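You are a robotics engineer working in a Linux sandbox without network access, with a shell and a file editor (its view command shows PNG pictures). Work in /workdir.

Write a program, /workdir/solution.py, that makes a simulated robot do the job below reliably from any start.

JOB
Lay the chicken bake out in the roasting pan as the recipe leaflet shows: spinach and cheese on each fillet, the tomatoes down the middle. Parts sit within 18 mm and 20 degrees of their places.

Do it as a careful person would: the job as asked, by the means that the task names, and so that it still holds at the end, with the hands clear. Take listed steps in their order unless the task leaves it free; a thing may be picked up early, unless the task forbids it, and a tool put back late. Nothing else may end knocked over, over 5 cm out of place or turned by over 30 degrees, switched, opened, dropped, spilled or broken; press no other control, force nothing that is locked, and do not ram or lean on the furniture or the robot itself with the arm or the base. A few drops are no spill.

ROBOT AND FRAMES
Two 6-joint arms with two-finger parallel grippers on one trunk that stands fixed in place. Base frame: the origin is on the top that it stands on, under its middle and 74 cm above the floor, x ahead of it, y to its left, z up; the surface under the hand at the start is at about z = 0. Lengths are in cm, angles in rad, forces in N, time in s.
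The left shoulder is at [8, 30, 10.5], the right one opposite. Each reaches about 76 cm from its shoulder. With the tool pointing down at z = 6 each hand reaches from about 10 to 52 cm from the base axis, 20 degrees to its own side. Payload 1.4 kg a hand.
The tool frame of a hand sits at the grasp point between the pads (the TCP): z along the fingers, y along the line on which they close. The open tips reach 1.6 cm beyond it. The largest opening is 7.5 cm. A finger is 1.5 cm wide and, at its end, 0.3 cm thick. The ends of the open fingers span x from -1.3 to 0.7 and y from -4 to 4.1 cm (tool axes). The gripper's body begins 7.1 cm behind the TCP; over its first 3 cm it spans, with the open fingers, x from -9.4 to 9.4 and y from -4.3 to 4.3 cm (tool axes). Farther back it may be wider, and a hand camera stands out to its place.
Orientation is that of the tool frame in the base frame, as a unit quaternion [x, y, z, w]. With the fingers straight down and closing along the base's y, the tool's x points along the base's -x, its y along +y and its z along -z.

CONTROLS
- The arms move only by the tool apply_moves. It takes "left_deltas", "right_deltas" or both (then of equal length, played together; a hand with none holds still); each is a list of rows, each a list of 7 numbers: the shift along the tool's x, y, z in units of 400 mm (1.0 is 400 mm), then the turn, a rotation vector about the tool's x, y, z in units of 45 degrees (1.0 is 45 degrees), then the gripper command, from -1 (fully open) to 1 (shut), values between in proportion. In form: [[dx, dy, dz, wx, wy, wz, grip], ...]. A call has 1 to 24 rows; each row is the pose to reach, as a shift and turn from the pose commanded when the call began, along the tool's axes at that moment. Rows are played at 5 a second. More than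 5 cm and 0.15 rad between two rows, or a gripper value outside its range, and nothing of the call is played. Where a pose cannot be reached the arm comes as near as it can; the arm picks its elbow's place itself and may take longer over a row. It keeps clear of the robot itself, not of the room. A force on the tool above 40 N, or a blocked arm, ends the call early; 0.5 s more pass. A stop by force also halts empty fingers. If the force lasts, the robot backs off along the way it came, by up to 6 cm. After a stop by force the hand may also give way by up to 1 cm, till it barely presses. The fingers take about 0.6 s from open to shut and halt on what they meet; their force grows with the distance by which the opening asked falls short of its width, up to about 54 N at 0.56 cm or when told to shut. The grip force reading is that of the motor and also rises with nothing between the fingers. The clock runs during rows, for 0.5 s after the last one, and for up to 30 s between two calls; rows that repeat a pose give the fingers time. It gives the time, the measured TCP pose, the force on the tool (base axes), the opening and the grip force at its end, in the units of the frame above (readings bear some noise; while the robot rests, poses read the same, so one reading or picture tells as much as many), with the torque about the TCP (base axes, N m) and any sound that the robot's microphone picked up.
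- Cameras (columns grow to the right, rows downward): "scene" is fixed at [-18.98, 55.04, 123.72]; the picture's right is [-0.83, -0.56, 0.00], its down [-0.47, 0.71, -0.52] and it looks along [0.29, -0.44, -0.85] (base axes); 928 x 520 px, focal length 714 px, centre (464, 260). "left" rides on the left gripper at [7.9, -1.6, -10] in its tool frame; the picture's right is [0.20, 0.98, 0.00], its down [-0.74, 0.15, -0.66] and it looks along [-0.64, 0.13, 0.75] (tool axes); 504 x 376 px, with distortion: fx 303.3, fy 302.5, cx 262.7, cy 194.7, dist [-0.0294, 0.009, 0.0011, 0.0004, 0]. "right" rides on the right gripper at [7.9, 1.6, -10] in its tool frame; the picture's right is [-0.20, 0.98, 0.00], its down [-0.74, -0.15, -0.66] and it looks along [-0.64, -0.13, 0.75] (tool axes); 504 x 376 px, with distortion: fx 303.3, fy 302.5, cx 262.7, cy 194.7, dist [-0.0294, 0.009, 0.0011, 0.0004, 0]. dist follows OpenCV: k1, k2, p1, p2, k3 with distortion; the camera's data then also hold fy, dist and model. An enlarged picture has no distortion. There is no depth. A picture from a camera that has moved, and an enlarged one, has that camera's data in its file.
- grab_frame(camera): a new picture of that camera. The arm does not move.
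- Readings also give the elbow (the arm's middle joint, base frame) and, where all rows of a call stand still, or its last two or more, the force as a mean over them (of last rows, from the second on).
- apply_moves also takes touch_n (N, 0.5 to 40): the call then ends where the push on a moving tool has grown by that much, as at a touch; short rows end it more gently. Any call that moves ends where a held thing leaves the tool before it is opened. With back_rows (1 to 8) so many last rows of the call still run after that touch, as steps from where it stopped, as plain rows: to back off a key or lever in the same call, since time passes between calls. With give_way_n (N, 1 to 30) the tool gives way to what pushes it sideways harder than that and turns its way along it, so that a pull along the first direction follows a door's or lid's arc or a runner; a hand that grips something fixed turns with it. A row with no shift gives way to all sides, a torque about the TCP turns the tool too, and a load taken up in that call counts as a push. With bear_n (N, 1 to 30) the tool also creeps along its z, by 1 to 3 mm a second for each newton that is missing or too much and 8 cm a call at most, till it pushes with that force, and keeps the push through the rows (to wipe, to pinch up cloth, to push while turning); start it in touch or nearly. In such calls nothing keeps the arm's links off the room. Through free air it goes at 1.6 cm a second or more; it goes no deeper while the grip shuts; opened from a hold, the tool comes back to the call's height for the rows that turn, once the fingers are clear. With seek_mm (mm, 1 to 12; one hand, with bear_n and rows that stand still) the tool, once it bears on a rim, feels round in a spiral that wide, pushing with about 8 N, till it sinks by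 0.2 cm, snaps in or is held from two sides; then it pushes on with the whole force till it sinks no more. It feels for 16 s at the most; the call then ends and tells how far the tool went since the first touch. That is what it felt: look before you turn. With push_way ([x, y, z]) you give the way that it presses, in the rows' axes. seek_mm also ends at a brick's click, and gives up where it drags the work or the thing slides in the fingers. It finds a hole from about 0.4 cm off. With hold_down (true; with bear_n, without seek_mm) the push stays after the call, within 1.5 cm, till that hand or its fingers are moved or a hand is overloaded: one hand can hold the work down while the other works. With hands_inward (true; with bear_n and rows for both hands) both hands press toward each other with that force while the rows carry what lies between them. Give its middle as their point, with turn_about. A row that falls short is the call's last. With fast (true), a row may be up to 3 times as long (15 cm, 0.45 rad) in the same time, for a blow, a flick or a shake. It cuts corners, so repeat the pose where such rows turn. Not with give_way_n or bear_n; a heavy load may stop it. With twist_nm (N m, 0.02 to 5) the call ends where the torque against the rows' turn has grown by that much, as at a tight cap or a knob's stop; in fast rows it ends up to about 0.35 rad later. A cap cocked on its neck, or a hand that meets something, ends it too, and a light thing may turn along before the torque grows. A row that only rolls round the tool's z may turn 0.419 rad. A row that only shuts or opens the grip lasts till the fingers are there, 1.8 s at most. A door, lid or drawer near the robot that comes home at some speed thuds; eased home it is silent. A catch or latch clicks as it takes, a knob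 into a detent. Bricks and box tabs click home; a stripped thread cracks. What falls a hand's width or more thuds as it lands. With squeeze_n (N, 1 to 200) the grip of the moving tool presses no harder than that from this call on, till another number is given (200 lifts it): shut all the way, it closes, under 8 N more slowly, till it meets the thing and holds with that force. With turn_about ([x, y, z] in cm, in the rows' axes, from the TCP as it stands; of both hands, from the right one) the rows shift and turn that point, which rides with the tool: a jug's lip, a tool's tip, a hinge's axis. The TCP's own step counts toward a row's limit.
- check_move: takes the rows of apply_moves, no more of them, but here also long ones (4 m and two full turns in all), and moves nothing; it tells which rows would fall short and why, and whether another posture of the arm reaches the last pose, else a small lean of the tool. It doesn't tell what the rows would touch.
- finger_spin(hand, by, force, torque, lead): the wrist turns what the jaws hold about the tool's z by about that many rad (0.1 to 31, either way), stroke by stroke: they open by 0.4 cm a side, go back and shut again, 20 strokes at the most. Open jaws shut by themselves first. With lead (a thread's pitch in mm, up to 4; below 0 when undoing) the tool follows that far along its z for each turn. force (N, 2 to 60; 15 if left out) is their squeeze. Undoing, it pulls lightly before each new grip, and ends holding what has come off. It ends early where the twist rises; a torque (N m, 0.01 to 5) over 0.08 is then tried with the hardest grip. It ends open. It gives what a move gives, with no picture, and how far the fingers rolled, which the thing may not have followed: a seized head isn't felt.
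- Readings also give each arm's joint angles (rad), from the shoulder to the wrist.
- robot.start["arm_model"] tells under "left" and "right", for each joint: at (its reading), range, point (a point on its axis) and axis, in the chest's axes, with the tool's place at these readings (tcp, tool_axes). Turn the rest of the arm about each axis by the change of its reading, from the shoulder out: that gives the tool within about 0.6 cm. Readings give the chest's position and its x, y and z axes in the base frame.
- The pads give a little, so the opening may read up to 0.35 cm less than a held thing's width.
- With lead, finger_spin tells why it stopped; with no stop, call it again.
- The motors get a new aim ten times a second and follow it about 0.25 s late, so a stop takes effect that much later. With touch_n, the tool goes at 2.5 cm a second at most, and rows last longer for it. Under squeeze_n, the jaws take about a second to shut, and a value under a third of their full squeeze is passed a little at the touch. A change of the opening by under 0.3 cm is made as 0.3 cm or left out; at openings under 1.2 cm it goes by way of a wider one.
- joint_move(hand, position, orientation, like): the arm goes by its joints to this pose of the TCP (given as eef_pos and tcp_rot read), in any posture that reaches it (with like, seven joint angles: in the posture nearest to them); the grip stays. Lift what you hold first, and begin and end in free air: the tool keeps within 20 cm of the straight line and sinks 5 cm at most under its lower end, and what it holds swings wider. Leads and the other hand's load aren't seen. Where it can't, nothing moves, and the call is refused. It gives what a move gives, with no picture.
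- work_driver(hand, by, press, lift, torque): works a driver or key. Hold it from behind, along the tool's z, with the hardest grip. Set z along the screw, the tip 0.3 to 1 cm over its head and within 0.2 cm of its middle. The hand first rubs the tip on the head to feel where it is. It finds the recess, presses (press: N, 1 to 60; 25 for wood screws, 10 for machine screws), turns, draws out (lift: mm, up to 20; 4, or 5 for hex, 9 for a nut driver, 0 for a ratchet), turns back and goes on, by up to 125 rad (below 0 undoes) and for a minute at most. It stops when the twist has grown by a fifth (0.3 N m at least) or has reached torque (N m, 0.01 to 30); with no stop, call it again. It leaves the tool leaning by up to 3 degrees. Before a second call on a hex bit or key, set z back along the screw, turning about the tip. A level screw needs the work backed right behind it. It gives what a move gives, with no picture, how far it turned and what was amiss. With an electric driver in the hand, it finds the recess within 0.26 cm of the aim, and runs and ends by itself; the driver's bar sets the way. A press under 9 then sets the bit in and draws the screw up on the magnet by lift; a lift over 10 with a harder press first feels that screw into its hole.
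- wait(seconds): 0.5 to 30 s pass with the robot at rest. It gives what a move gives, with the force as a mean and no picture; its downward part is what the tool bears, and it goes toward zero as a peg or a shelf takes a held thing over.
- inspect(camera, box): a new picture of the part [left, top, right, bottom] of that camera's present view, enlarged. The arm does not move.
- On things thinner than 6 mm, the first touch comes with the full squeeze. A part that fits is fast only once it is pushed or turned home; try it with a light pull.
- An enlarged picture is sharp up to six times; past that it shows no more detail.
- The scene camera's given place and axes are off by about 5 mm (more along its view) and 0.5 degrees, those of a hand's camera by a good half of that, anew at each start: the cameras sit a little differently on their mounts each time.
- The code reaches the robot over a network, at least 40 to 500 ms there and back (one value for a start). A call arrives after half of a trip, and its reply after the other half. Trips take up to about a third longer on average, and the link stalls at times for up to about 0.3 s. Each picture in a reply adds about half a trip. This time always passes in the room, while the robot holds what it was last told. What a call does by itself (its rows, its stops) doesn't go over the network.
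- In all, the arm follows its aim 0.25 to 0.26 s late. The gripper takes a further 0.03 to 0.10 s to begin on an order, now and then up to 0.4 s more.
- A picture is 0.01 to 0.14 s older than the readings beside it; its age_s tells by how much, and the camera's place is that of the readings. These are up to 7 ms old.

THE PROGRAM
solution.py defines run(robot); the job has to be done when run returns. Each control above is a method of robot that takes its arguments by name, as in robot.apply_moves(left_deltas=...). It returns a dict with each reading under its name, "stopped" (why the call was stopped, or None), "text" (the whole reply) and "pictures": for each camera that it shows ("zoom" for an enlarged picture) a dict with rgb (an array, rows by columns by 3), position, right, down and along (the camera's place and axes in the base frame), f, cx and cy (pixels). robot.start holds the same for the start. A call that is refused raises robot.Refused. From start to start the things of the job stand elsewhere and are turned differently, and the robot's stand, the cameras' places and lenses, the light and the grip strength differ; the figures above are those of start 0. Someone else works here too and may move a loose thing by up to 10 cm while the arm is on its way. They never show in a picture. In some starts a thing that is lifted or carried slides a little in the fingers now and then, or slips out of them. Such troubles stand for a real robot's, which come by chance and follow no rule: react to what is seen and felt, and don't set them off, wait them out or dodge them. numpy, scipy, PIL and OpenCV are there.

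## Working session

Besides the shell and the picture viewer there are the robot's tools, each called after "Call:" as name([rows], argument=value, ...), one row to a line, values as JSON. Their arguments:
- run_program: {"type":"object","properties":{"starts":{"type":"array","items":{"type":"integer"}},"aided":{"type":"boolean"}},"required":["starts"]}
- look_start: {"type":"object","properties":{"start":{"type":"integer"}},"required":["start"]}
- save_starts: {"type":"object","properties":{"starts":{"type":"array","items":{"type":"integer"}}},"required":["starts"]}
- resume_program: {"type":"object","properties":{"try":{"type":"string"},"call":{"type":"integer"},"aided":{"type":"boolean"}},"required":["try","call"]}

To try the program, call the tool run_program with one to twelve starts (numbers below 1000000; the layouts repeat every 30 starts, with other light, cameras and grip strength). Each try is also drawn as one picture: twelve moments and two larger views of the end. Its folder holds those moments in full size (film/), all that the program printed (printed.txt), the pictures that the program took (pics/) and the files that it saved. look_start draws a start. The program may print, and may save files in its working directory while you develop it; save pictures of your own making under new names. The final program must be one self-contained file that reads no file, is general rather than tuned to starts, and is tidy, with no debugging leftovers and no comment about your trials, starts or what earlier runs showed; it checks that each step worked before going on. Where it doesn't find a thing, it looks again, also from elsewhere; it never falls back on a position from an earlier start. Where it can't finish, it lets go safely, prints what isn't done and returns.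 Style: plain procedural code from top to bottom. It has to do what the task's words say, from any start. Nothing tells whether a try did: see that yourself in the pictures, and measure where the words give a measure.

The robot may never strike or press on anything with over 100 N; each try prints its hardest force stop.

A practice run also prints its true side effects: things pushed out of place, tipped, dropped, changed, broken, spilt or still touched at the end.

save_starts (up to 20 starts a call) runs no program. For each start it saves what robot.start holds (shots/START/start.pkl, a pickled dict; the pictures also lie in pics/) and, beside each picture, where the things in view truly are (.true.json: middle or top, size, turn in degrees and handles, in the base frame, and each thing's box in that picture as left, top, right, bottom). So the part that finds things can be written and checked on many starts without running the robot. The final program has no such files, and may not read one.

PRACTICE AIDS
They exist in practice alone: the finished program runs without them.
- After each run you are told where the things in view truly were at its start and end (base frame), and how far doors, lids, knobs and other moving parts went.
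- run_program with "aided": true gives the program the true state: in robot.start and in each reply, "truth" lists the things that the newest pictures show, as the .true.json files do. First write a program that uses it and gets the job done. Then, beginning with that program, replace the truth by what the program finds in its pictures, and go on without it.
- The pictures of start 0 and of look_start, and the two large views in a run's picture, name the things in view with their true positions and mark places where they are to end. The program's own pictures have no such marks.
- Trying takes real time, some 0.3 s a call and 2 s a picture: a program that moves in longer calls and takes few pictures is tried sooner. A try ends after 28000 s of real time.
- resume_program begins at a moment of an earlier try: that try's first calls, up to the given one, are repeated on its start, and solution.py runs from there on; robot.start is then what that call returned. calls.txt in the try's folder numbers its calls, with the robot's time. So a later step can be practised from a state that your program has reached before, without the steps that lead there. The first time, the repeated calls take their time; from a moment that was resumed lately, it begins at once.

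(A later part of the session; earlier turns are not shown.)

```bash
cd /workdir && cat src/b_world.py
```

```text
# ---------------------------------------------------------------- what is known of the world

# One vector with its covariance holds each arm's errors and each thing's x, y, underside z and yaw.
OFFSETS, SHIFT, MOUNT_TURN, MOUNT_SHIFT = slice(0, 6), slice(6, 9), slice(9, 12), slice(12, 15)
EDGE_BIAS = {name: 15 + k for k, name in enumerate(BODY)}
ARM_DOUBT = np.r_[np.radians([1.5, 1.5, 1.5, 4, 2.5, 2.5]), [0.5] * 3, [0.005] * 3, [0.3] * 3,
                  [0.7] * len(BODY)]
ARM_AT = {'left': 0, 'right': len(ARM_DOUBT)}
SWAY_DOUBT = np.radians([0.12, 0.15, 0.15, 0.2, 0.2, 0.2])  # play of the joints, anew in each look

# Maps of the table seen from above: columns along x, rows along y.
CELL, MAP_LOW, MAP_SIZE = 0.25, np.array([-4.0, -68.0]), (288, 592)
GRID = MAP_LOW + CELL * np.dstack(np.meshgrid(np.arange(MAP_SIZE[0]), np.arange(MAP_SIZE[1])))
FIXTURES = ([(rounded_box(7.6, 20.4, 0.3) + (5.6, y), 1.0) for y in (-30, 30)]  # outline, height
            + [(circle(4.2) + (6, y), 40.0) for y in (-30, 30)] + [(circle(6) + (-1, 0), 40.0)])
LEAFLET_WIDTH, LEAFLET_LEAN = 42, np.radians(15)
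WALLS = {'pan': [(1.1, 3.0), (1.5, 2.0), (1.9, 1.0), (2.3, FLOOR)],  # steps inward: inset, height
         'fillet tray': [(0.9, FLOOR)], 'topping tray': [(0.9, FLOOR)]}


def new_world(start):
    joints = {hand: read_joints(hand, start) for hand in HANDS}
    return {'x': np.zeros(2 * len(ARM_DOUBT)), 'cov': np.diag(np.tile(ARM_DOUBT, 2) ** 2),
            'things': [], 'leaflet': None, 'reply': start, 'home': joints, 'aim': dict(joints),
            'gap': dict.fromkeys(HANDS, WIDE_OPEN), 'held': dict.fromkeys(HANDS),
            'sway': dict.fromkeys(HANDS, np.zeros(6)), 'cast': dict.fromkeys(HANDS, np.zeros(2))}


def arm_errors(world, hand):
    return world['x'][ARM_AT[hand]:ARM_AT[hand] + len(ARM_DOUBT)]


def arm_shift(world, hand, errors):
    """The readings place the TCP well at the start posture, whatever the joint offsets are."""
    home = world['home'][hand]
    return errors[SHIFT] + forward(hand, home)[0] - forward(hand, home + errors[OFFSETS])[0]


def true_tool(world, hand, q, errors=None):
    """Where the tool truly is when its joints read q."""
    errors = arm_errors(world, hand) if errors is None else errors
    place, rot = forward(hand, q + errors[OFFSETS])
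    return place + arm_shift(world, hand, errors), rot


def joints_for(world, hand, place, rot):
    """The joint readings at which the tool truly has this pose."""
    errors = arm_errors(world, hand)
    q = inverse(hand, place - arm_shift(world, hand, errors), rot)
    return q - errors[OFFSETS] - world['sway'][hand]


def add_thing(world, name, pose, doubt):
    thing = {'name': name, 'at': len(world['x'])}
    world['x'] = np.r_[world['x'], pose]
    world['cov'] = block_diag(world['cov'], np.diag(np.square(doubt)))
    world['things'].append(thing)
    return thing


def pose_of(world, thing):
    return world['x'][thing['at']:thing['at'] + 4].copy()


def reset_thing(world, thing, pose, doubt):
    part = slice(thing['at'], thing['at'] + 4)
    world['x'][part] = pose
    world['cov'][part, :] = world['cov'][:, part] = 0
    world['cov'][part, part] = np.diag(np.square(doubt))


def piece_doubt(name, height):
    return [1, 1, 0.05 if height < 1 else 0.2, 0.2 if name == 'fillet' else 0.001]


def things_named(world, *names):
    return [thing for thing in world['things'] if thing['name'] in names]


def to_table(pose, points):
    """From a thing's frame to the table's, for points of two or three coordinates."""
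    n = np.shape(points)[-1]
    return points @ turn(2, pose[3])[:n, :n].T + pose[:n]


def to_thing(pose, points):
    n = np.shape(points)[-1]
    return (points - pose[:n]) @ turn(2, pose[3])[:n, :n]


def covers(world, thing, spot, margin=0.0):
    """Whether a spot lies inside a thing's outline by more than the margin."""
    local = to_thing(pose_of(world, thing), spot[:2])
    outline = OUTLINE[thing['name']].astype(np.float32)
    return cv2.pointPolygonTest(outline, (float(local[0]), float(local[1])), True) > margin


def cells(points):
    """Index of the map's cells under the points."""
    index = np.rint((points[..., :2] - MAP_LOW) / CELL).astype(int)
    return np.clip(index[..., 1], 0, MAP_SIZE[1] - 1), np.clip(index[..., 0], 0, MAP_SIZE[0] - 1)


def paint(image, outline, value):
    cv2.fillConvexPoly(image, np.rint((outline - MAP_LOW) / CELL * 16).astype(np.int32), float(value),
                       shift=4)


def relief(world, without=()):
    """Maps of the height of everything on the table, and of which thing is uppermost."""
    height, owner = np.zeros((2, MAP_SIZE[1], MAP_SIZE[0]), np.float32)
    for thing in sorted(world['things'], key=lambda t: (t['name'] in PIECES, pose_of(world, t)[2])):
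        if thing in without:
            continue
        name, pose = thing['name'], pose_of(world, thing)
        outline = OUTLINE[name]
        paint(height, to_table(pose, outline), pose[2] + HEIGHT[name])
        paint(owner, to_table(pose, outline), thing['at'])
        for inset, z in WALLS.get(name, []):
            paint(height, to_table(pose, outline * (1 - inset / outline.max(0))), z)
    if world['leaflet'] is not None:
        for back in np.arange(0, 5, 0.5):
            outline = to_table(world['leaflet'], rounded_box(15, LEAFLET_WIDTH + 2, 0.1) + [7.5 + back, 0])
            paint(height, outline, (back + 0.5) / np.tan(LEAFLET_LEAN))
            paint(owner, outline, 1)
    for outline, z in FIXTURES:
        paint(height, outline, z)
        paint(owner, outline, 1)
    return height, owner


# ---------------------------------------------------------------- pictures

def ramp(value, zero, one):
    return np.clip((value - zero) / (one - zero), 0, 1)


def make_view(world, hand, picture):
    """A hand camera's picture without distortion, with a map per kind of thing of its colour."""
    f, cx, cy = picture['f'], picture['cx'], picture['cy']
    lens = np.array([[f, 0, cx], [0, picture.get('fy', f), cy], [0, 0, 1]])
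    ideal = np.array([[f, 0, cx], [0, f, cy], [0, 0, 1]])
    rgb = cv2.undistort(np.ascontiguousarray(picture['rgb']), lens,
                        np.array(picture.get('dist', np.zeros(5)), float), None, ideal)
    log = np.log(cv2.GaussianBlur(rgb.astype(np.float32), (0, 0), 0.8) + 8)
    light, red, yellow = log.mean(2), log[..., 0] - log[..., 1], log[..., 1] - log[..., 2]
    grey = (red < 0.09) & (red > -0.15) & (abs(yellow) < 0.16) & (light > 4.6) & (light < 5.4)
    if grey.mean() > 0.05:
        world['cast'][hand] = np.array([np.median(red[grey]), np.median(yellow[grey])])
    red, yellow = red - float(world['cast'][hand][0]), yellow - float(world['cast'][hand][1])
    orange = np.sqrt(np.maximum(red + yellow + 0.1, 0)) * 1.5 * ramp(red, -0.08, 0.0)
    green = ramp(0.3 * yellow - red, 0.03, 0.16) * ramp(red, 0.12, 0.04) * ramp(light, 5.2, 4.8)
    ink = {'fillet': ramp(red - 0.7 * yellow, 0.0, 0.2) * ramp(red, 1.1, 0.8),
           'red tomato': ramp(red - 0.5 * yellow, 0.25, 0.7),
           'yellow tomato': orange, 'cheddar': orange,
           'spinach': cv2.morphologyEx(green, cv2.MORPH_CLOSE, np.ones((5, 5)))}
    ink.update(dict.fromkeys(VESSELS, ramp(red + yellow, 0.35, 0.1)))
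    dark = -cv2.morphologyEx(light, cv2.MORPH_OPEN, np.ones((5, 5)))
    edge = {name: [image] for name, image in ink.items()}
    edge.update(spinach=[0.6 * (ink['spinach'] + dark)],
                mozzarella=[6 * light, -3.5 * light, 10 * yellow * ramp(yellow, 0.3, 0.15)])
    view = {'hand': hand, 'q': read_joints(hand, world['reply']), 'sway': np.zeros(6), 'lens': ideal,
            'ink': ink, 'edge': edge, 'light': light, 'hue': red / np.maximum(yellow, 0.1),
            'gap': world['reply'][hand + '_finger_gap']}
    view['open'] = open_part(view, world['held'][hand])
    return view


def project(view, cam, points):
    eye, axes = cam
    ray = (points - eye) @ axes @ view['lens'].T
    return ray[..., :2] / np.maximum(ray[..., 2:], 1)


def mount(hand, errors):
    """The camera's place and axes in the tool frame."""
    return (CAMERA_PLACE[hand] + errors[MOUNT_SHIFT],
            Rotation.from_rotvec(errors[MOUNT_TURN]).as_matrix() @ CAMERA_AXES[hand])


def camera(world, view, errors=None, sway=None):
    """The camera's true place and axes over the table."""
    hand = view['hand']
    errors = arm_errors(world, hand) if errors is None else errors
    place, rot = true_tool(world, hand, view['q'] + (view['sway'] if sway is None else sway), errors)
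    eye, axes = mount(hand, errors)
    return place + rot @ eye, rot @ axes


def open_part(view, held):
    """Mask of the pixels that show neither the gripper nor what it holds."""
    mask = np.zeros(view['light'].shape, np.uint8)
    mask[3:295, 3:-3] = 1
    parts = [finger_sections(view['gap'], side)[k:k + 2].reshape(-1, 3)
             for side in (-1, 1) for k in range(len(FINGER) - 1)]
    if held:
        parts.append(held['points'])
    cam = CAMERA_PLACE[view['hand']], CAMERA_AXES[view['hand']]
    for part in parts:
        hull = cv2.convexHull(project(view, cam, part).astype(np.int32))
        cv2.fillConvexPoly(mask, hull, 0)
        cv2.polylines(mask, [hull], True, 0, 20)
    return mask.astype(np.float32)


def sample(image, pixels):
    pixels = np.atleast_2d(pixels).astype(np.float32)
    flat = pixels.reshape(-1, 1, 2)
    return cv2.remap(image, flat, None, cv2.INTER_LINEAR).reshape(pixels.shape[:-1])


def on_plane(view, cam, pixel, z):
    """The point at height z that a pixel shows."""
    eye, axes = cam
    ray = axes @ np.linalg.solve(view['lens'], [*pixel, 1])
    return eye + ray * (z - eye[2]) / ray[2]


def from_above(view, cam, image, z):
    """An image laid onto the map as if all it shows were at height z; zero where seen too flat."""
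    eye, axes = cam
    plane = np.array([[CELL, 0, MAP_LOW[0] - eye[0]], [0, CELL, MAP_LOW[1] - eye[1]],
                      [0, 0, z - eye[2]]])
    top = cv2.warpPerspective(image, view['lens'] @ axes.T @ plane, MAP_SIZE,
                              flags=cv2.INTER_LINEAR | cv2.WARP_INVERSE_MAP)
    steep = np.zeros_like(top)
    paint(steep, circle(1.5 * (eye[2] - z)) + eye[:2], 1)
    return top * steep


def band(name, yaw, inner, outer):
    """Averaging kernel over the band between two offsets from a thing's outline."""
    half = OUTLINE[name].max(0)
    size = int((np.linalg.norm(OUTLINE[name], axis=1).max() + 2) / CELL)
    kernel = np.zeros((2 * size + 1, 2 * size + 1), np.float32)
    for offset, value in ((outer, 1), (inner, 0)):
        if offset > -half.min():
            outline = to_table([0, 0, 0, yaw], OUTLINE[name] * (1 + offset / half))
            cv2.fillConvexPoly(kernel, np.rint((outline / CELL + size) * 16).astype(np.int32), value,
                               shift=4)
    return kernel / kernel.sum()


def smooth(image, kernel):
    return cv2.filter2D(image, -1, kernel, borderType=cv2.BORDER_CONSTANT)


def white_discs(view, cam, shown):
    """Map of how well a closed round edge encloses a plain, bright, colourless spot."""
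    light = from_above(view, cam, view['light'], 1.9)
    slope = cv2.Sobel(light, -1, 1, 0, scale=1 / 8) + 1j * cv2.Sobel(light, -1, 0, 1, scale=1 / 8)
    lines = slope ** 2 / (abs(slope) ** 2 + 0.012 ** 2) * cv2.erode(shown, None)
    ring = band('mozzarella', 0, -0.35, 0.2)
    steps = np.arange(len(ring)) - len(ring) // 2
    across = 2 * np.arctan2(steps[:, None], steps[None, :])
    score = (smooth(lines.real.astype(np.float32), ring * np.cos(across))
             + smooth(lines.imag.astype(np.float32), ring * np.sin(across)))
    core = band('mozzarella', 0, -9, -1.1)
    grey = smooth(from_above(view, cam, view['ink']['pan'], 1.9), core)
    plain = smooth(abs(slope).astype(np.float32), core) < 0.025
    return 1.3 * score * plain * (grey > 0.6) * (light > 4.3)


def spot_pieces(world, view):
    """Likely pieces in a picture: name, pixel and yaw of each."""
    cam = camera(world, view)
    shown = from_above(view, cam, view['open'], 1.9)
    spots = []
    for name in PIECES:
        yaws = np.arange(12) * np.pi / 12 if name == 'fillet' else [0.0]
        if name == 'mozzarella':
            scores = np.array([white_discs(view, cam, shown)])
        else:
            ink = from_above(view, cam, view['ink'][name] * view['open'], 1.9)
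            scores = np.array([smooth(ink, band(name, yaw, -9, -0.15))
                               - smooth(ink, band(name, yaw, 0.5, 1.2)) for yaw in yaws])
        best = scores.max(0)
        for row, col in np.argwhere((best > 0.55) & (best == cv2.dilate(best, np.ones((13, 13))))):
            pixel = project(view, cam, np.r_[GRID[row, col], 1.9])
            hue = np.median(sample(view['hue'], pixel + circle(6)))
            if {'yellow tomato': hue < 0.23, 'cheddar': 0.23 <= hue < 0.55}.get(name, True):
                spots.append({'name': name, 'pixel': pixel, 'yaw': yaws[scores[:, row, col].argmax()],
                              'score': best[row, col], 'view': view})
    return spots
```

```bash
cd /workdir && cat src/c_fit.py
```

```text
# ---------------------------------------------------------------- fitting the world to the pictures

def silhouette(view, cam, name, pose):
    """Points round a thing's edge as the camera sees it: in its frame, as pixels, and outward."""
    body = BODY[name]
    if name in VESSELS:
        flat, order = body[:, :2], np.arange(len(body))
    else:
        flat = project(view, cam, to_table(pose, body))
        order = cv2.convexHull(flat.astype(np.float32), returnPoints=False)[:, 0]
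    order = np.r_[order, order[0]]
    way = np.r_[0, np.cumsum(np.linalg.norm(np.diff(flat[order], axis=0), axis=1))]
    count = 72 if name in VESSELS else 40 if name == 'fillet' else 28
    marks = (np.arange(count) + 0.5) * way[-1] / count
    local = np.stack([np.interp(marks, way, body[order, k]) for k in range(3)], 1)
    pixel = project(view, cam, to_table(pose, local))
    along = np.roll(pixel, -1, 0) - np.roll(pixel, 1, 0)
    normal = along[:, ::-1] * [1, -1] / (np.linalg.norm(along, axis=1, keepdims=True) + 1e-9)
    outward = project(view, cam, to_table(pose, local * [1.02, 1.02, 1])) - pixel
    return local, pixel, normal * np.sign(np.sign((outward * normal).sum(1)).sum())


def unhidden(maps, eye, points, at):
    """Which points the camera sees past all things but the one they belong to."""
    height, owner = maps
    rise = np.arange(0.5, 14, 0.4)[:, None, None]
    ray = points + (eye - points) * rise / (eye[2] - points[:, 2:])
    return ~((height[cells(ray)] > ray[..., 2]) & (owner[cells(ray)] != at)).any(0)


def find_edges(view, name, pixel, normal, reach):
    """How far out from each pixel the thing's colour ends, and whether there is such an edge."""
    half = 3 if name == 'mozzarella' else 6
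    steps = np.arange(-2 * reach - half, 2 * reach + half + 1) / 2
    line = pixel[:, None] + steps[None, :, None] * normal[:, None]
    kernel = np.r_[np.ones(half), 0, -np.ones(half)] / half
    drop = np.max([sliding_window_view(sample(image, line), len(kernel), 1) @ kernel
                   for image in view['edge'][name]], 0)
    steps = steps[half:-half]
    peak = (drop >= np.roll(drop, 1, 1)) & (drop >= np.roll(drop, -1, 1)) & (abs(steps) < reach)
    best = (np.minimum(drop, 1.5) * peak * np.exp(-(steps / reach) ** 2)).argmax(1)
    each = np.arange(len(pixel))
    return steps[best], (drop * peak)[each, best] > 0.25, sample(view['open'], line).min(1) > 0.99


def fit_outline(view, cam, maps, name, at, guess, reaches):
    """Slide a thing's outline from the guess onto its edges in one picture."""
    pose, sighting = np.array(guess, float), None
    doubt = np.array([1, 1, 0.5, 0.15 if name == 'fillet' or name in VESSELS else 0.001])
    for reach in reaches:
        local, pixel, normal = silhouette(view, cam, name, pose)
        points = to_table(pose, local)
        offset, found, free = find_edges(view, name, pixel, normal, reach)
        free &= unhidden(maps, cam[0], points, at)
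        free &= np.linalg.norm(points[:, :2] - cam[0][:2], axis=1) < 1.5 * (cam[0][2] - points[:, 2])
        if name in VESSELS:
            beyond = points + 0.8 * (points - pose[:3]) / np.linalg.norm(local, axis=1, keepdims=True)
            table = cells(cam[0] + (beyond - cam[0]) * cam[0][2] / (cam[0][2] - beyond[:, 2:]))
            free &= (maps[1][table] == 0) | ((maps[1][table] == at) & (maps[0][table] > 3.5))
        found &= free
        edge = pixel + offset[:, None] * normal
        slope = np.stack([((project(view, cam, to_table(pose + d, local)) - pixel) * normal).sum(1) / 0.01
                          for d in np.eye(4) * 0.01], 1)
        step = np.zeros(4)
        for scale in (reach, reach / 2, 1.5):
            weight = found / (1 + ((offset - slope @ step) / scale) ** 2) / 4
            step = np.linalg.solve(slope.T @ (slope * weight[:, None]) + np.diag(doubt ** -2),
                                   slope.T @ (weight * offset) - (pose - guess) / doubt ** 2)
        pose = pose + step
        miss = np.where(found, abs(offset - slope @ step), 9)[free]
        slack = {'spinach': 0.22, 'fillet': 0.18, 'pan': 0.3}.get(name, 0.14)
        slack = max(1.3, slack * view['lens'][0, 0] / np.linalg.norm(pose[:3] - cam[0]))
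        sighting = {'view': view, 'name': name, 'at': at, 'pose': pose, 'local': local[found],
                    'edge': edge[found], 'normal': normal[found], 'shown': free.mean(),
                    'share': (miss < slack).sum() / max(free.sum(), 1),
                    'cost': np.minimum(miss / slack, 2).sum() / max(free.sum(), 1)}
        if found.sum() < 4:
            break
    return sighting


def misses(view, cam, sightings, x, errors, nudge=np.zeros(4)):
    """Pixels by which the things' outlines pass the edges found for them."""
    points = np.vstack([to_table(x[s['at']:s['at'] + 4] + nudge, s['local']) for s in sightings])
    edge, normal = (np.vstack([s[key] for s in sightings]) for key in ('edge', 'normal'))
    bias = np.concatenate([[errors[EDGE_BIAS[s['name']]] * s['local'].any()] * len(s['edge'])
                           for s in sightings])
    return ((project(view, cam, points) - edge) * normal).sum(1) + bias


def adjust(world, sightings, scales=(6, 3, 2, 1.5)):
    """Bring the arms' errors and the things' poses in line with the sightings, by least squares."""
    views = list({id(s['view']): s['view'] for s in sightings}.values())
    size, arm = len(world['x']), len(ARM_DOUBT)
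    prior = np.r_[world['x'], np.zeros(6 * len(views))]
    known = block_diag(np.linalg.inv(world['cov']), np.diag(np.tile(SWAY_DOUBT, len(views)) ** -2))
    x = prior.copy()
    for scale in scales:
        normal, pull = known.copy(), known @ (prior - x)
        for k, view in enumerate(views):
            mine = [s for s in sightings if s['view'] is view]
            own = np.r_[ARM_AT[view['hand']] + np.arange(arm), size + 6 * k + np.arange(6)]
            cam = camera(world, view, x[own[:arm]], x[own[arm:]])
            miss = misses(view, cam, mine, x, x[own])
            slope = np.zeros((len(miss), len(x)))
            for column, d in zip(own, np.eye(len(own)) * 1e-4):
                trial = x[own] + d
                moved = camera(world, view, trial[:arm], trial[arm:])
                slope[:, column] = (misses(view, moved, mine, x, trial) - miss) / 1e-4
            at = np.concatenate([[s['at']] * len(s['edge']) for s in mine])
            for column, d in enumerate(np.eye(4) * 1e-4):
                slope[np.arange(len(miss)), at + column] = (misses(view, cam, mine, x, x[own], d) - miss) / 1e-4
            noise = np.concatenate([[EDGE_NOISE.get(s['name'], 2.0)] * len(s['edge']) for s in mine])
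            weight = 1 / (1 + (miss / scale) ** 2) / noise ** 2
            normal += slope.T @ (slope * weight[:, None])
            pull -= slope.T @ (weight * miss)
        x += np.linalg.solve(normal, pull)
    world['x'], world['cov'] = x[:size], np.linalg.inv(normal)[:size, :size]
    for k, view in enumerate(views):
        view['sway'] = x[size + 6 * k:size + 6 * k + 6]


EDGE_NOISE = {'mozzarella': 4.0, 'spinach': 3.0, 'pan': 3.0}


def calibrate_mount(world, hand, views):
    """The fingertips, seen in every picture, tell where the camera sits on the hand."""
    view = views[0]
    light = np.percentile([np.exp(v['light']) for v in views], 70, axis=0)
    tips = np.array([[0.7, side * (view['gap'] / 2 + 0.15), TIP] for side in (-1, 1)])
    errors = arm_errors(world, hand)
    expected = project(view, mount(hand, errors), tips)
    found = []
    for u, v in expected.astype(int):
        window = light[v - 30:v + 30, u - 35:u + 35]
        rows, cols = np.nonzero(window < np.percentile(window, [3, 70]).mean())
        found.append([u - 35 + cols[rows <= rows.min() + 2].mean(), v - 30 + rows.min() - 1.5])
    miss = (found - expected).ravel()
    if abs(miss).max() < 25:
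        slope = np.zeros((4, len(world['x'])))
        for k, d in enumerate(np.eye(len(errors)) * 1e-4):
            slope[:, ARM_AT[hand] + k] = (project(view, mount(hand, errors + d), tips) - expected).ravel() / 1e-4
        gain = world['cov'] @ slope.T @ np.linalg.inv(slope @ world['cov'] @ slope.T + np.eye(4))
        world['x'] += gain @ miss
        world['cov'] -= gain @ slope @ world['cov']


def calibrate_roughly(world, spots):
    """First values for the arms' errors, from pieces whose middles show in several pictures."""
    spots = sorted((s for s in spots if s['score'] > 0.7 and s['name'] != 'mozzarella'),
                   key=lambda s: -s['score'])
    trial = dict(world)
    for radius in (2.5, 2.0, 1.5, 1.2):
        places = np.array([on_plane(s['view'], camera(trial, s['view']), s['pixel'], 1.5) for s in spots])
        trial = dict(world, things=[])
        sightings, left = [], list(range(len(spots)))
        while left:
            name, middle = spots[left[0]]['name'], places[left[0]]
            for _ in range(3):
                near = [k for k in left if spots[k]['name'] == name
                        and np.linalg.norm(places[k] - middle) < radius * (1.5 if name == 'fillet' else 1)]
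                middle = places[near].mean(0)
            left = [k for k in left[1:] if k not in near]
            if len(near) > 2:
                pose = [*middle[:2], 0.3 + HEIGHT[name] / 2, 0]
                at = add_thing(trial, name, pose, [5, 5, 0.2, 0.001])['at']
                sightings += [{'view': spots[k]['view'], 'name': name, 'at': at, 'local': np.zeros((2, 3)),
                               'edge': np.tile(spots[k]['pixel'], (2, 1)), 'normal': np.eye(2)} for k in near]
        if not sightings:
            return
        adjust(trial, sightings, (30, 12, 6, 4))
    world['x'] = trial['x'][:len(world['x'])]


def mosaic(world, views, z, images):
    """Mean over the views, on the map, of the images that a function gives for each view."""
    total = 0
    for view in views:
        cam = camera(world, view)
        total = total + np.array([from_above(view, cam, image * view['open'], z)
                                  for image in (1, *images(view))])
    return total[1:] / (total[0] + 0.5)


def vessel_marks(view):
    light, grey = view['light'], view['ink']['pan']
    crinkle = ramp(cv2.blur(abs(light - cv2.blur(light, (9, 9))), (9, 9)), 0.012, 0.035)
    return 2 * grey - 1, crinkle * grey, view['ink']['fillet'], view['ink']['spinach']


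def best_match(score, yaws):
    """The pose on the map at which a score map, made for each yaw, is highest, and that score."""
    peaks = [(cv2.minMaxLoc(score(yaw)), yaw) for yaw in yaws]
    (_, best, _, (col, row)), yaw = max(peaks, key=lambda peak: peak[0][1])
    return np.r_[GRID[row, col], 0, yaw], best


def find_vessels(world, views):
    """Find the pan, the trays and the leaflet's foot, all grey on wood. What they hold moves along."""
    yaws, taken = np.radians(np.arange(-180, 0, 3)), np.zeros(MAP_SIZE[::-1], np.float32)
    for name in VESSELS:
        grey, foil, pink, green = mosaic(world, views, HEIGHT[name], vessel_marks)
        inside = 2 * {'pan': foil, 'fillet tray': pink, 'topping tray': green}[name] - 3 * taken
        old = things_named(world, name)
        if old and name != 'pan':
            inside = inside + 0.5 * (np.linalg.norm(GRID - pose_of(world, old[0])[:2], axis=2) < 15)
        pose, score = best_match(lambda yaw: smooth(grey, band(name, yaw, -1.5, 0) - 0.5 * band(name, yaw, 0.1, 1.2))
                                 + smooth(inside.astype(np.float32), band(name, yaw, -99, -2.5)), yaws)
        if score < 0.7:
            world['things'] = [t for t in world['things'] if t not in old]
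            continue
        paint(taken, to_table(pose, OUTLINE[name]), 1)
        if not old:
            add_thing(world, name, pose, VESSEL_DOUBT)
            continue
        before = pose_of(world, old[0])
        pose[3] = before[3] + wrap(2 * (pose[3] - before[3])) / 2
        if np.linalg.norm(pose[:2] - before[:2]) + 15 * abs(pose[3] - before[3]) > 1.3:
            for piece in [p for p in things_named(world, *PIECES) if covers(world, old[0], pose_of(world, p))]:
                was = pose_of(world, piece)
                now = np.r_[to_table(pose, to_thing(before, was[:3])), was[3] + pose[3] - before[3]]
                reset_thing(world, piece, now, piece_doubt(piece['name'], now[2]))
            reset_thing(world, old[0], pose, VESSEL_DOUBT)
    grey = mosaic(world, views, 0, vessel_marks)[0] * (1 - taken) * (GRID[..., 0] > 42).astype(np.float32)
    steps = np.dstack(np.meshgrid(*[np.arange(-90, 91) * CELL] * 2))

    def foot(yaw):
        back, along = np.moveaxis(to_thing([0, 0, 0, yaw], steps), 2, 0)
        kernel = np.sign(back) * (abs(back) < 2) * (abs(along) < LEAFLET_WIDTH / 2)
        return smooth(grey, kernel / abs(kernel).sum())

    pose, score = best_match(foot, np.radians(np.arange(-14, 15, 2)))
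    if score > 0.4:
        world['leaflet'] = pose


VESSEL_DOUBT = [1, 1, 0.05, 0.1]


def fits_of(world, views, maps, name, at, pose, reaches):
    """A thing's outline fitted in every view that shows some of it."""
    fits = []
    for view in views:
        cam = camera(world, view)
        if sample(view['open'], project(view, cam, to_table(pose, BODY[name]))).mean() > 0.12:
            fits.append(fit_outline(view, cam, maps, name, at, pose, reaches))
    return fits


def is_seen(fit):
    if fit['name'] in VESSELS:
        return fit['shown'] > 0.1 and fit['share'] > 0.55
    return fit['shown'] > 0.45 and fit['share'] > 0.68


def is_missed(fit):
    return fit['shown'] > (0.2 if fit['name'] in VESSELS else 0.6) and fit['share'] < 0.4


def narrow_end_vote(world, fits, maps):
    """Above zero where a fillet's outline fits better as it is than turned end for end."""
    vote = 0
    for fit in fits:
        if fit['shown'] > 0.7:
            other = fit_outline(fit['view'], camera(world, fit['view']), maps, 'fillet', fit['at'],
                                fit['pose'] + [0, 0, 0, np.pi], (6, 4))
            vote += (other['cost'] - fit['cost']) * (is_seen(fit) or is_seen(other))
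    return vote


def check_thing(world, views, maps, thing):
    """A known thing's outline fitted in the views; a fillet is turned end for end if they say so."""
    name, at = thing['name'], thing['at']
    reaches = (14, 8, 5) if name in VESSELS else (12, 6, 4)
    fits = fits_of(world, views, maps, name, at, pose_of(world, thing), reaches)
    if name == 'fillet':
        thing['vote'] = min(thing.get('vote', 0) + narrow_end_vote(world, fits, maps), 2)
        if thing['vote'] < 0:
            thing['vote'] *= -1
            world['x'][at + 3] += np.pi
            fits = fits_of(world, views, maps, name, at, pose_of(world, thing), reaches)
    thing['seen'], thing['missed'] = sum(map(is_seen, fits)), sum(map(is_missed, fits))
    return [fit for fit in fits if is_seen(fit)]


def resting_poses(world, maps, spot):
    """Where on its line of sight a spotted piece could rest on what is known to be there."""
    view, name = spot['view'], spot['name']
    cam = camera(world, view)
    middle = LAYERS[name][0][1] if name == 'mozzarella' else HEIGHT[name] / 2
    for z in np.arange(6, -0.1, -0.2):
        place = on_plane(view, cam, spot['pixel'], z + middle)
        ground = maps[0][cells(place)]
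        if z - 0.15 < ground < z + 0.15:
            for yaw in (0, np.pi) if name == 'fillet' else (0,):
                yield np.r_[place[:2], ground, spot['yaw'] + yaw]


def is_known(world, spot):
    """Whether a known piece of that colour shows where one was spotted."""
    view, name = spot['view'], spot['name']
    cam = camera(world, view)
    alike = ('cheddar', 'yellow tomato') if name in ('cheddar', 'yellow tomato') else (name,)
    for piece in things_named(world, *alike):
        pixels = project(view, cam, to_table(pose_of(world, piece), BODY[piece['name']]))
        if cv2.pointPolygonTest(cv2.convexHull(pixels.astype(np.float32)), tuple(spot['pixel']), False) > 0:
            return True
    return False


def add_new_pieces(world, views, spots):
    """Take into the world each spotted piece that it lacks and that the pictures bear out."""
    sightings, maps = [], relief(world)
    for spot in sorted(spots, key=lambda s: (PIECES.index(s['name']), -s['score'])):
        view, name = spot['view'], spot['name']
        if is_known(world, spot):
            continue
        cam = camera(world, view)
        fits = [(fit_outline(view, cam, maps, name, -1, pose, (10, 6, 4)), pose[2])
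                for pose in resting_poses(world, maps, spot)]
        fits = [(fit, z) for fit, z in fits
                if fit['shown'] > 0.65 and fit['share'] > 0.8 and abs(fit['pose'][2] - z) < 1]
        if not fits:
            continue
        fit, z = min(fits, key=lambda f: f[0]['cost'] + 0.3 * abs(f[0]['pose'][2] - f[1]))
        ray = fit['pose'][:3] - cam[0]
        pose = np.r_[fit['pose'][:3] + ray * (z - fit['pose'][2]) / ray[2], fit['pose'][3]]
        piece = add_thing(world, name, pose, piece_doubt(name, z))
        seen = check_thing(world, views, maps, piece)
        if piece['seen'] < max(min(len(views), 2), 2 * piece['missed']):
            world['things'].remove(piece)
            continue
        sightings += seen
        maps = relief(world)
    return sightings


def observe(world, views, spots):
    """Bring the world up to date with some pictures. Things that are plainly gone are forgotten."""
    maps, sightings = relief(world), []
    for thing in list(world['things']):
        seen = check_thing(world, views, maps, thing)
        if thing['missed'] > thing['seen'] and thing['name'] in PIECES:
            world['things'].remove(thing)
        else:
            sightings += seen
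    sightings += add_new_pieces(world, views, spots)
    if sightings:
        adjust(world, sightings)
    world['sway'][views[-1]['hand']] = views[-1]['sway']
```

```bash
cd /workdir && cat src/d_plan.py
```

```text
# ---------------------------------------------------------------- planning grasps and ways

# A grip is a tilt of the fingers and a height of their tips over the piece's underside. A piece
# stays level only if it is set down with the grip with which it was taken.
TILTS = np.radians(np.arange(-30, 31, 5))
GRIPS = [(tilt, rise) for rise in (0.3, 0.9) for tilt in TILTS]
HEADINGS = np.radians(np.arange(-180, 180, 12))
WIDTH = {name: 2 * OUTLINE[name][:, 1].max() for name in PIECES}
TAKE_GAP, LEAVE_GAP = 1.3, 0.9  # opening beyond the piece's width
JOINT_MARGIN, LEVEL = 0.04, 0.2


def gripper_points(gap):
    """Points on the hull of the gripper, its camera and the wrist, in the tool frame."""
    points = []
    for side in (-1, 1):
        sections = finger_sections(gap, side)
        for lower, upper in zip(sections, sections[1:]):
            corners = np.linspace(lower, upper, 4, endpoint=False)
            points += [corners.reshape(-1, 3), (corners[:, :2] + corners[:, 2:]).reshape(-1, 3) / 2]
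        points.append(sections[-1])
        points.append([[x, side * 4.4, -7] for x in (-9.4, -6, -2, 1.5)])
        points.append([[x, side * 3.0, z] for x, z in ((7, -8.7), (10.2, -10), (9.5, -12.5))])
    points.append([[-9.4, 0, -7], [7, 0, -8.7], [10.2, 0, -10]])
    points += [np.c_[circle(3.8, 6) - (4.4, 0), np.full(6, z)] for z in (-13, -20, -27)]
    return np.vstack(points)


def free_room(world, without=()):
    """For each level over the table, a map of the distance to anything that reaches that level."""
    height = relief(world, without)[0]
    room = []
    for z in np.arange(0, 22, LEVEL):
        if z < 9 or len(room) % 5 == 0:
            level = cv2.distanceTransform((height <= z).astype(np.uint8), cv2.DIST_L2, 3)
            level = np.minimum((level - 0.5) * CELL, 5)
        room.append(level)
    return np.array(room)


def clearance(room, points, drop):
    """Least sideways distance of each set of points to anything, were they lower by the drop."""
    level = np.clip(np.rint((points[..., 2] - drop) / LEVEL).astype(int), 0, len(room) - 1)
    return room[(level, *cells(points))].min(-1)


def grasp_pose(name, pose, grip, heading):
    """The tool's pose that holds a piece at this pose between the ends of the pads."""
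    tilt, rise = grip
    rot = attitude(heading, tilt)
    rise = rise + 0.2 * name.endswith('tomato')
    pinch = pose[:3] + [0, 0, rise + 0.7 * abs(np.sin(tilt)) + 0.6 * np.cos(tilt)]
    return pinch - rot[..., 2] * (TIP - 0.6), rot


def reach_room(world, hand, q):
    """Room to the joints' limits, both as they read and as they truly stand."""
    return np.minimum(joint_room(q), joint_room(q + arm_errors(world, hand)[OFFSETS]) + 0.02)


def hold_options(world, room, name, pose, spare):
    """Cost and heading of each way (hand, grip, a fillet's end) to hold a piece at a pose."""
    headings = pose[3] + np.array([0, np.pi]) if name == 'fillet' else HEADINGS
    poses = [grasp_pose(name, pose, grip, headings) for grip in GRIPS]
    place, rot = np.array([p for p, _ in poses]), np.array([r for _, r in poses])
    hull = gripper_points(WIDTH[name] + spare)
    drop = ramp(hull[:, 2], TIP, -2) * 0.6 + 0.1
    effort = np.array([[(tilt / 0.35) ** 2 + 1.5 * (rise > 0.5)] for tilt, rise in GRIPS])
    costs = []
    for hand in HANDS:
        q = joints_for(world, hand, place, rot)
        slack = reach_room(world, hand, q)
        ok = slack > JOINT_MARGIN
        clear = np.zeros(ok.shape)
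        clear[ok] = clearance(room, hull @ rot[ok].transpose(0, 2, 1) + place[ok][:, None], drop)
        cost = (effort / 2 + 0.4 * ramp(slack, 0.15, 0) + 0.1 * abs(q[..., 5]) + 0.5 * q[..., 4] ** 2
                + 3 * ramp(clear, 1.0, 0.1) ** 2)
        costs.append(np.where(ok & (clear > 0.1), cost, np.inf))
    costs = np.array(costs)
    if name == 'fillet':
        return costs, np.broadcast_to(headings, costs.shape)
    return costs.min(2, keepdims=True), headings[costs.argmin(2)][..., None]


def grasp_of(name, pose, options, way):
    return grasp_pose(name, pose, GRIPS[way[1]], options[1][way])


def resting_places(world, piece, without):
    """Free poses at which a piece may be put by for a while: on its tray, or else in the pan."""
    name = piece['name']
    height = relief(world, without)[0]
    free = cv2.distanceTransform((height < FLOOR + 0.2).astype(np.uint8), cv2.DIST_L2, 3) * CELL
    places = []
    for vessel in things_named(world, 'fillet tray' if name == 'fillet' else 'topping tray', 'pan'):
        base, half = pose_of(world, vessel), OUTLINE[vessel['name']].max(0) - 3
        extra = 3.0 if vessel['name'] == 'pan' and name != 'fillet' else 0.0
        step = 3.0 if name == 'fillet' else 2.0
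        for x in np.arange(-half[0], half[0], step):
            for y in np.arange(-half[1], half[1], step):
                for yaw in np.arange(8) * np.pi / 4 if name == 'fillet' else (0,):
                    pose = np.r_[to_table(base, np.array([x, y])), FLOOR, base[3] + yaw]
                    if free[cells(to_table(pose, np.vstack([OUTLINE[name], OUTLINE[name] / 2])))].min() > 0.9:
                        places.append((pose, extra))
    return places


def plan_move(world, pieces, goal):
    """The first leg of the cheapest way to bring one of the pieces to the goal, or None.

    Where no one grip serves both ends, the piece is put by and taken again.
    """
    name, plans, takes = pieces[0]['name'], [], []
    for piece in pieces:
        room = free_room(world, [piece])
        take = hold_options(world, room, name, pose_of(world, piece), TAKE_GAP)
        leave = hold_options(world, room, name, goal, LEAVE_GAP)
        takes.append(take[0])
        plans.append(((take[0] + leave[0]).min(), piece, goal, take[0] + leave[0]))
    if min(plan[0] for plan in plans) > REGRASP_COST + 2:
        room = free_room(world)
        places = resting_places(world, pieces[0], [])
        if places:
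            rest = np.array([hold_options(world, room, name, pose, TAKE_GAP)[0] for pose, _ in places])
            toll = REGRASP_COST + np.array([extra for _, extra in places])
            flat = rest.reshape(len(rest), -1)
            onward = toll + (flat + leave[0].ravel()).min(1)
            onward = np.minimum(onward, toll + (flat + (flat + onward[:, None]).min(0)).min(1))
            for piece, take in zip(pieces, takes):
                k = ((flat + take.ravel()).min(1) + onward).argmin()
                plans.append(((take + rest[k]).min() + onward[k], piece, places[k][0], take + rest[k]))
    cost, piece, pose, ways = min(plans, key=lambda plan: plan[0])
    return make_leg(piece, pose, ways, pose is goal) if np.isfinite(cost) else None


REGRASP_COST = 3.0


def make_leg(piece, pose, ways, final):
    way = np.unravel_index(ways.argmin(), ways.shape)
    return {'piece': piece, 'to': pose, 'way': way, 'hand': HANDS[way[0]], 'final': final}


def plan_putting_by(world, piece):
    """A leg that takes a piece out of the way, or None."""
    room, best = free_room(world, [piece]), (np.inf,)
    take = hold_options(world, room, piece['name'], pose_of(world, piece), TAKE_GAP)[0]
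    for pose, extra in resting_places(world, piece, []):
        ways = take + hold_options(world, room, piece['name'], pose, TAKE_GAP)[0] + 3 * extra
        if ways.min() < best[0]:
            best = ways.min(), pose, ways
    return make_leg(piece, *best[1:], False) if np.isfinite(best[0]) else None


def posture(world, hand, place, rot, pivot=None):
    """Joint readings for a tool pose, leaning the fingers outward about the pivot if need be."""
    pivot = place if pivot is None else pivot
    out = pivot[:2] - BASE[hand][:2]
    axis = np.r_[out[1], -out[0], 0] / np.linalg.norm(out)
    best = None
    for angle in np.radians(np.arange(0, 40, 1.0)):
        lean = Rotation.from_rotvec(axis * angle).as_matrix()
        q = joints_for(world, hand, pivot + lean @ (place - pivot), lean @ rot)
        q[5] = np.clip(q[5], JOINT_LOW[5] + 0.1, JOINT_HIGH[5] - 0.1) if angle else q[5]
        slack = reach_room(world, hand, q)
        if slack > JOINT_MARGIN / 2:
            return q
        if best is None or slack > best[0]:
            best = slack, q
    return np.clip(best[1], JOINT_LOW + JOINT_MARGIN, JOINT_HIGH - JOINT_MARGIN)


def subdivide(hand, postures, step):
    """Postures along straight lines in joint space, each a short row from the one before."""
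    path = []
    for start, end in zip(postures, postures[1:]):
        count = 1
        while True:
            part = np.linspace(start, end, count + 1)
            tools = [forward(hand, q) for q in part]
            if all(np.linalg.norm(a[0] - b[0]) < step and np.trace(a[1].T @ b[1]) > 1 + 2 * np.cos(0.12)
                   for a, b in zip(tools, tools[1:])):
                break
            count += 1 + count // 8
        path += list(part[1:])
    return path


def drawn_in(q):
    """A high posture near the arm's base, from which it can swing round freely."""
    return np.array([q[0], 0.0, 1.6, 1.4, 0.0, q[5]])


def route(world, hand, goal):
    """Postures that lead clear of everything from the arm's present one to the goal."""
    start, room = world['aim'][hand], free_room(world)
    hull = gripper_points(world['gap'][hand])
    if world['held'][hand]:
        hull = np.vstack([hull, world['held'][hand]['points']])

    def clear(q):
        place, rot = true_tool(world, hand, q)
        return clearance(room, hull @ rot.T + place, 0.8)

    def raised(q):
        place, rot = true_tool(world, hand, q)
        return posture(world, hand, place + [0, 0, 6], rot)

    needed = min(1.5, clear(start) - 0.2, clear(goal) - 0.2)
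    middle = (start + goal) / 2
    for via in ([], [0.65 * middle + 0.35 * drawn_in(middle)], [drawn_in(middle)],
                [drawn_in(start), drawn_in(goal)]):
        if min(map(clear, subdivide(hand, [start, *via, goal], 1.5))) >= needed:
            return [*via, goal]
    return [raised(start), drawn_in(start), drawn_in(goal), raised(goal), goal]
```

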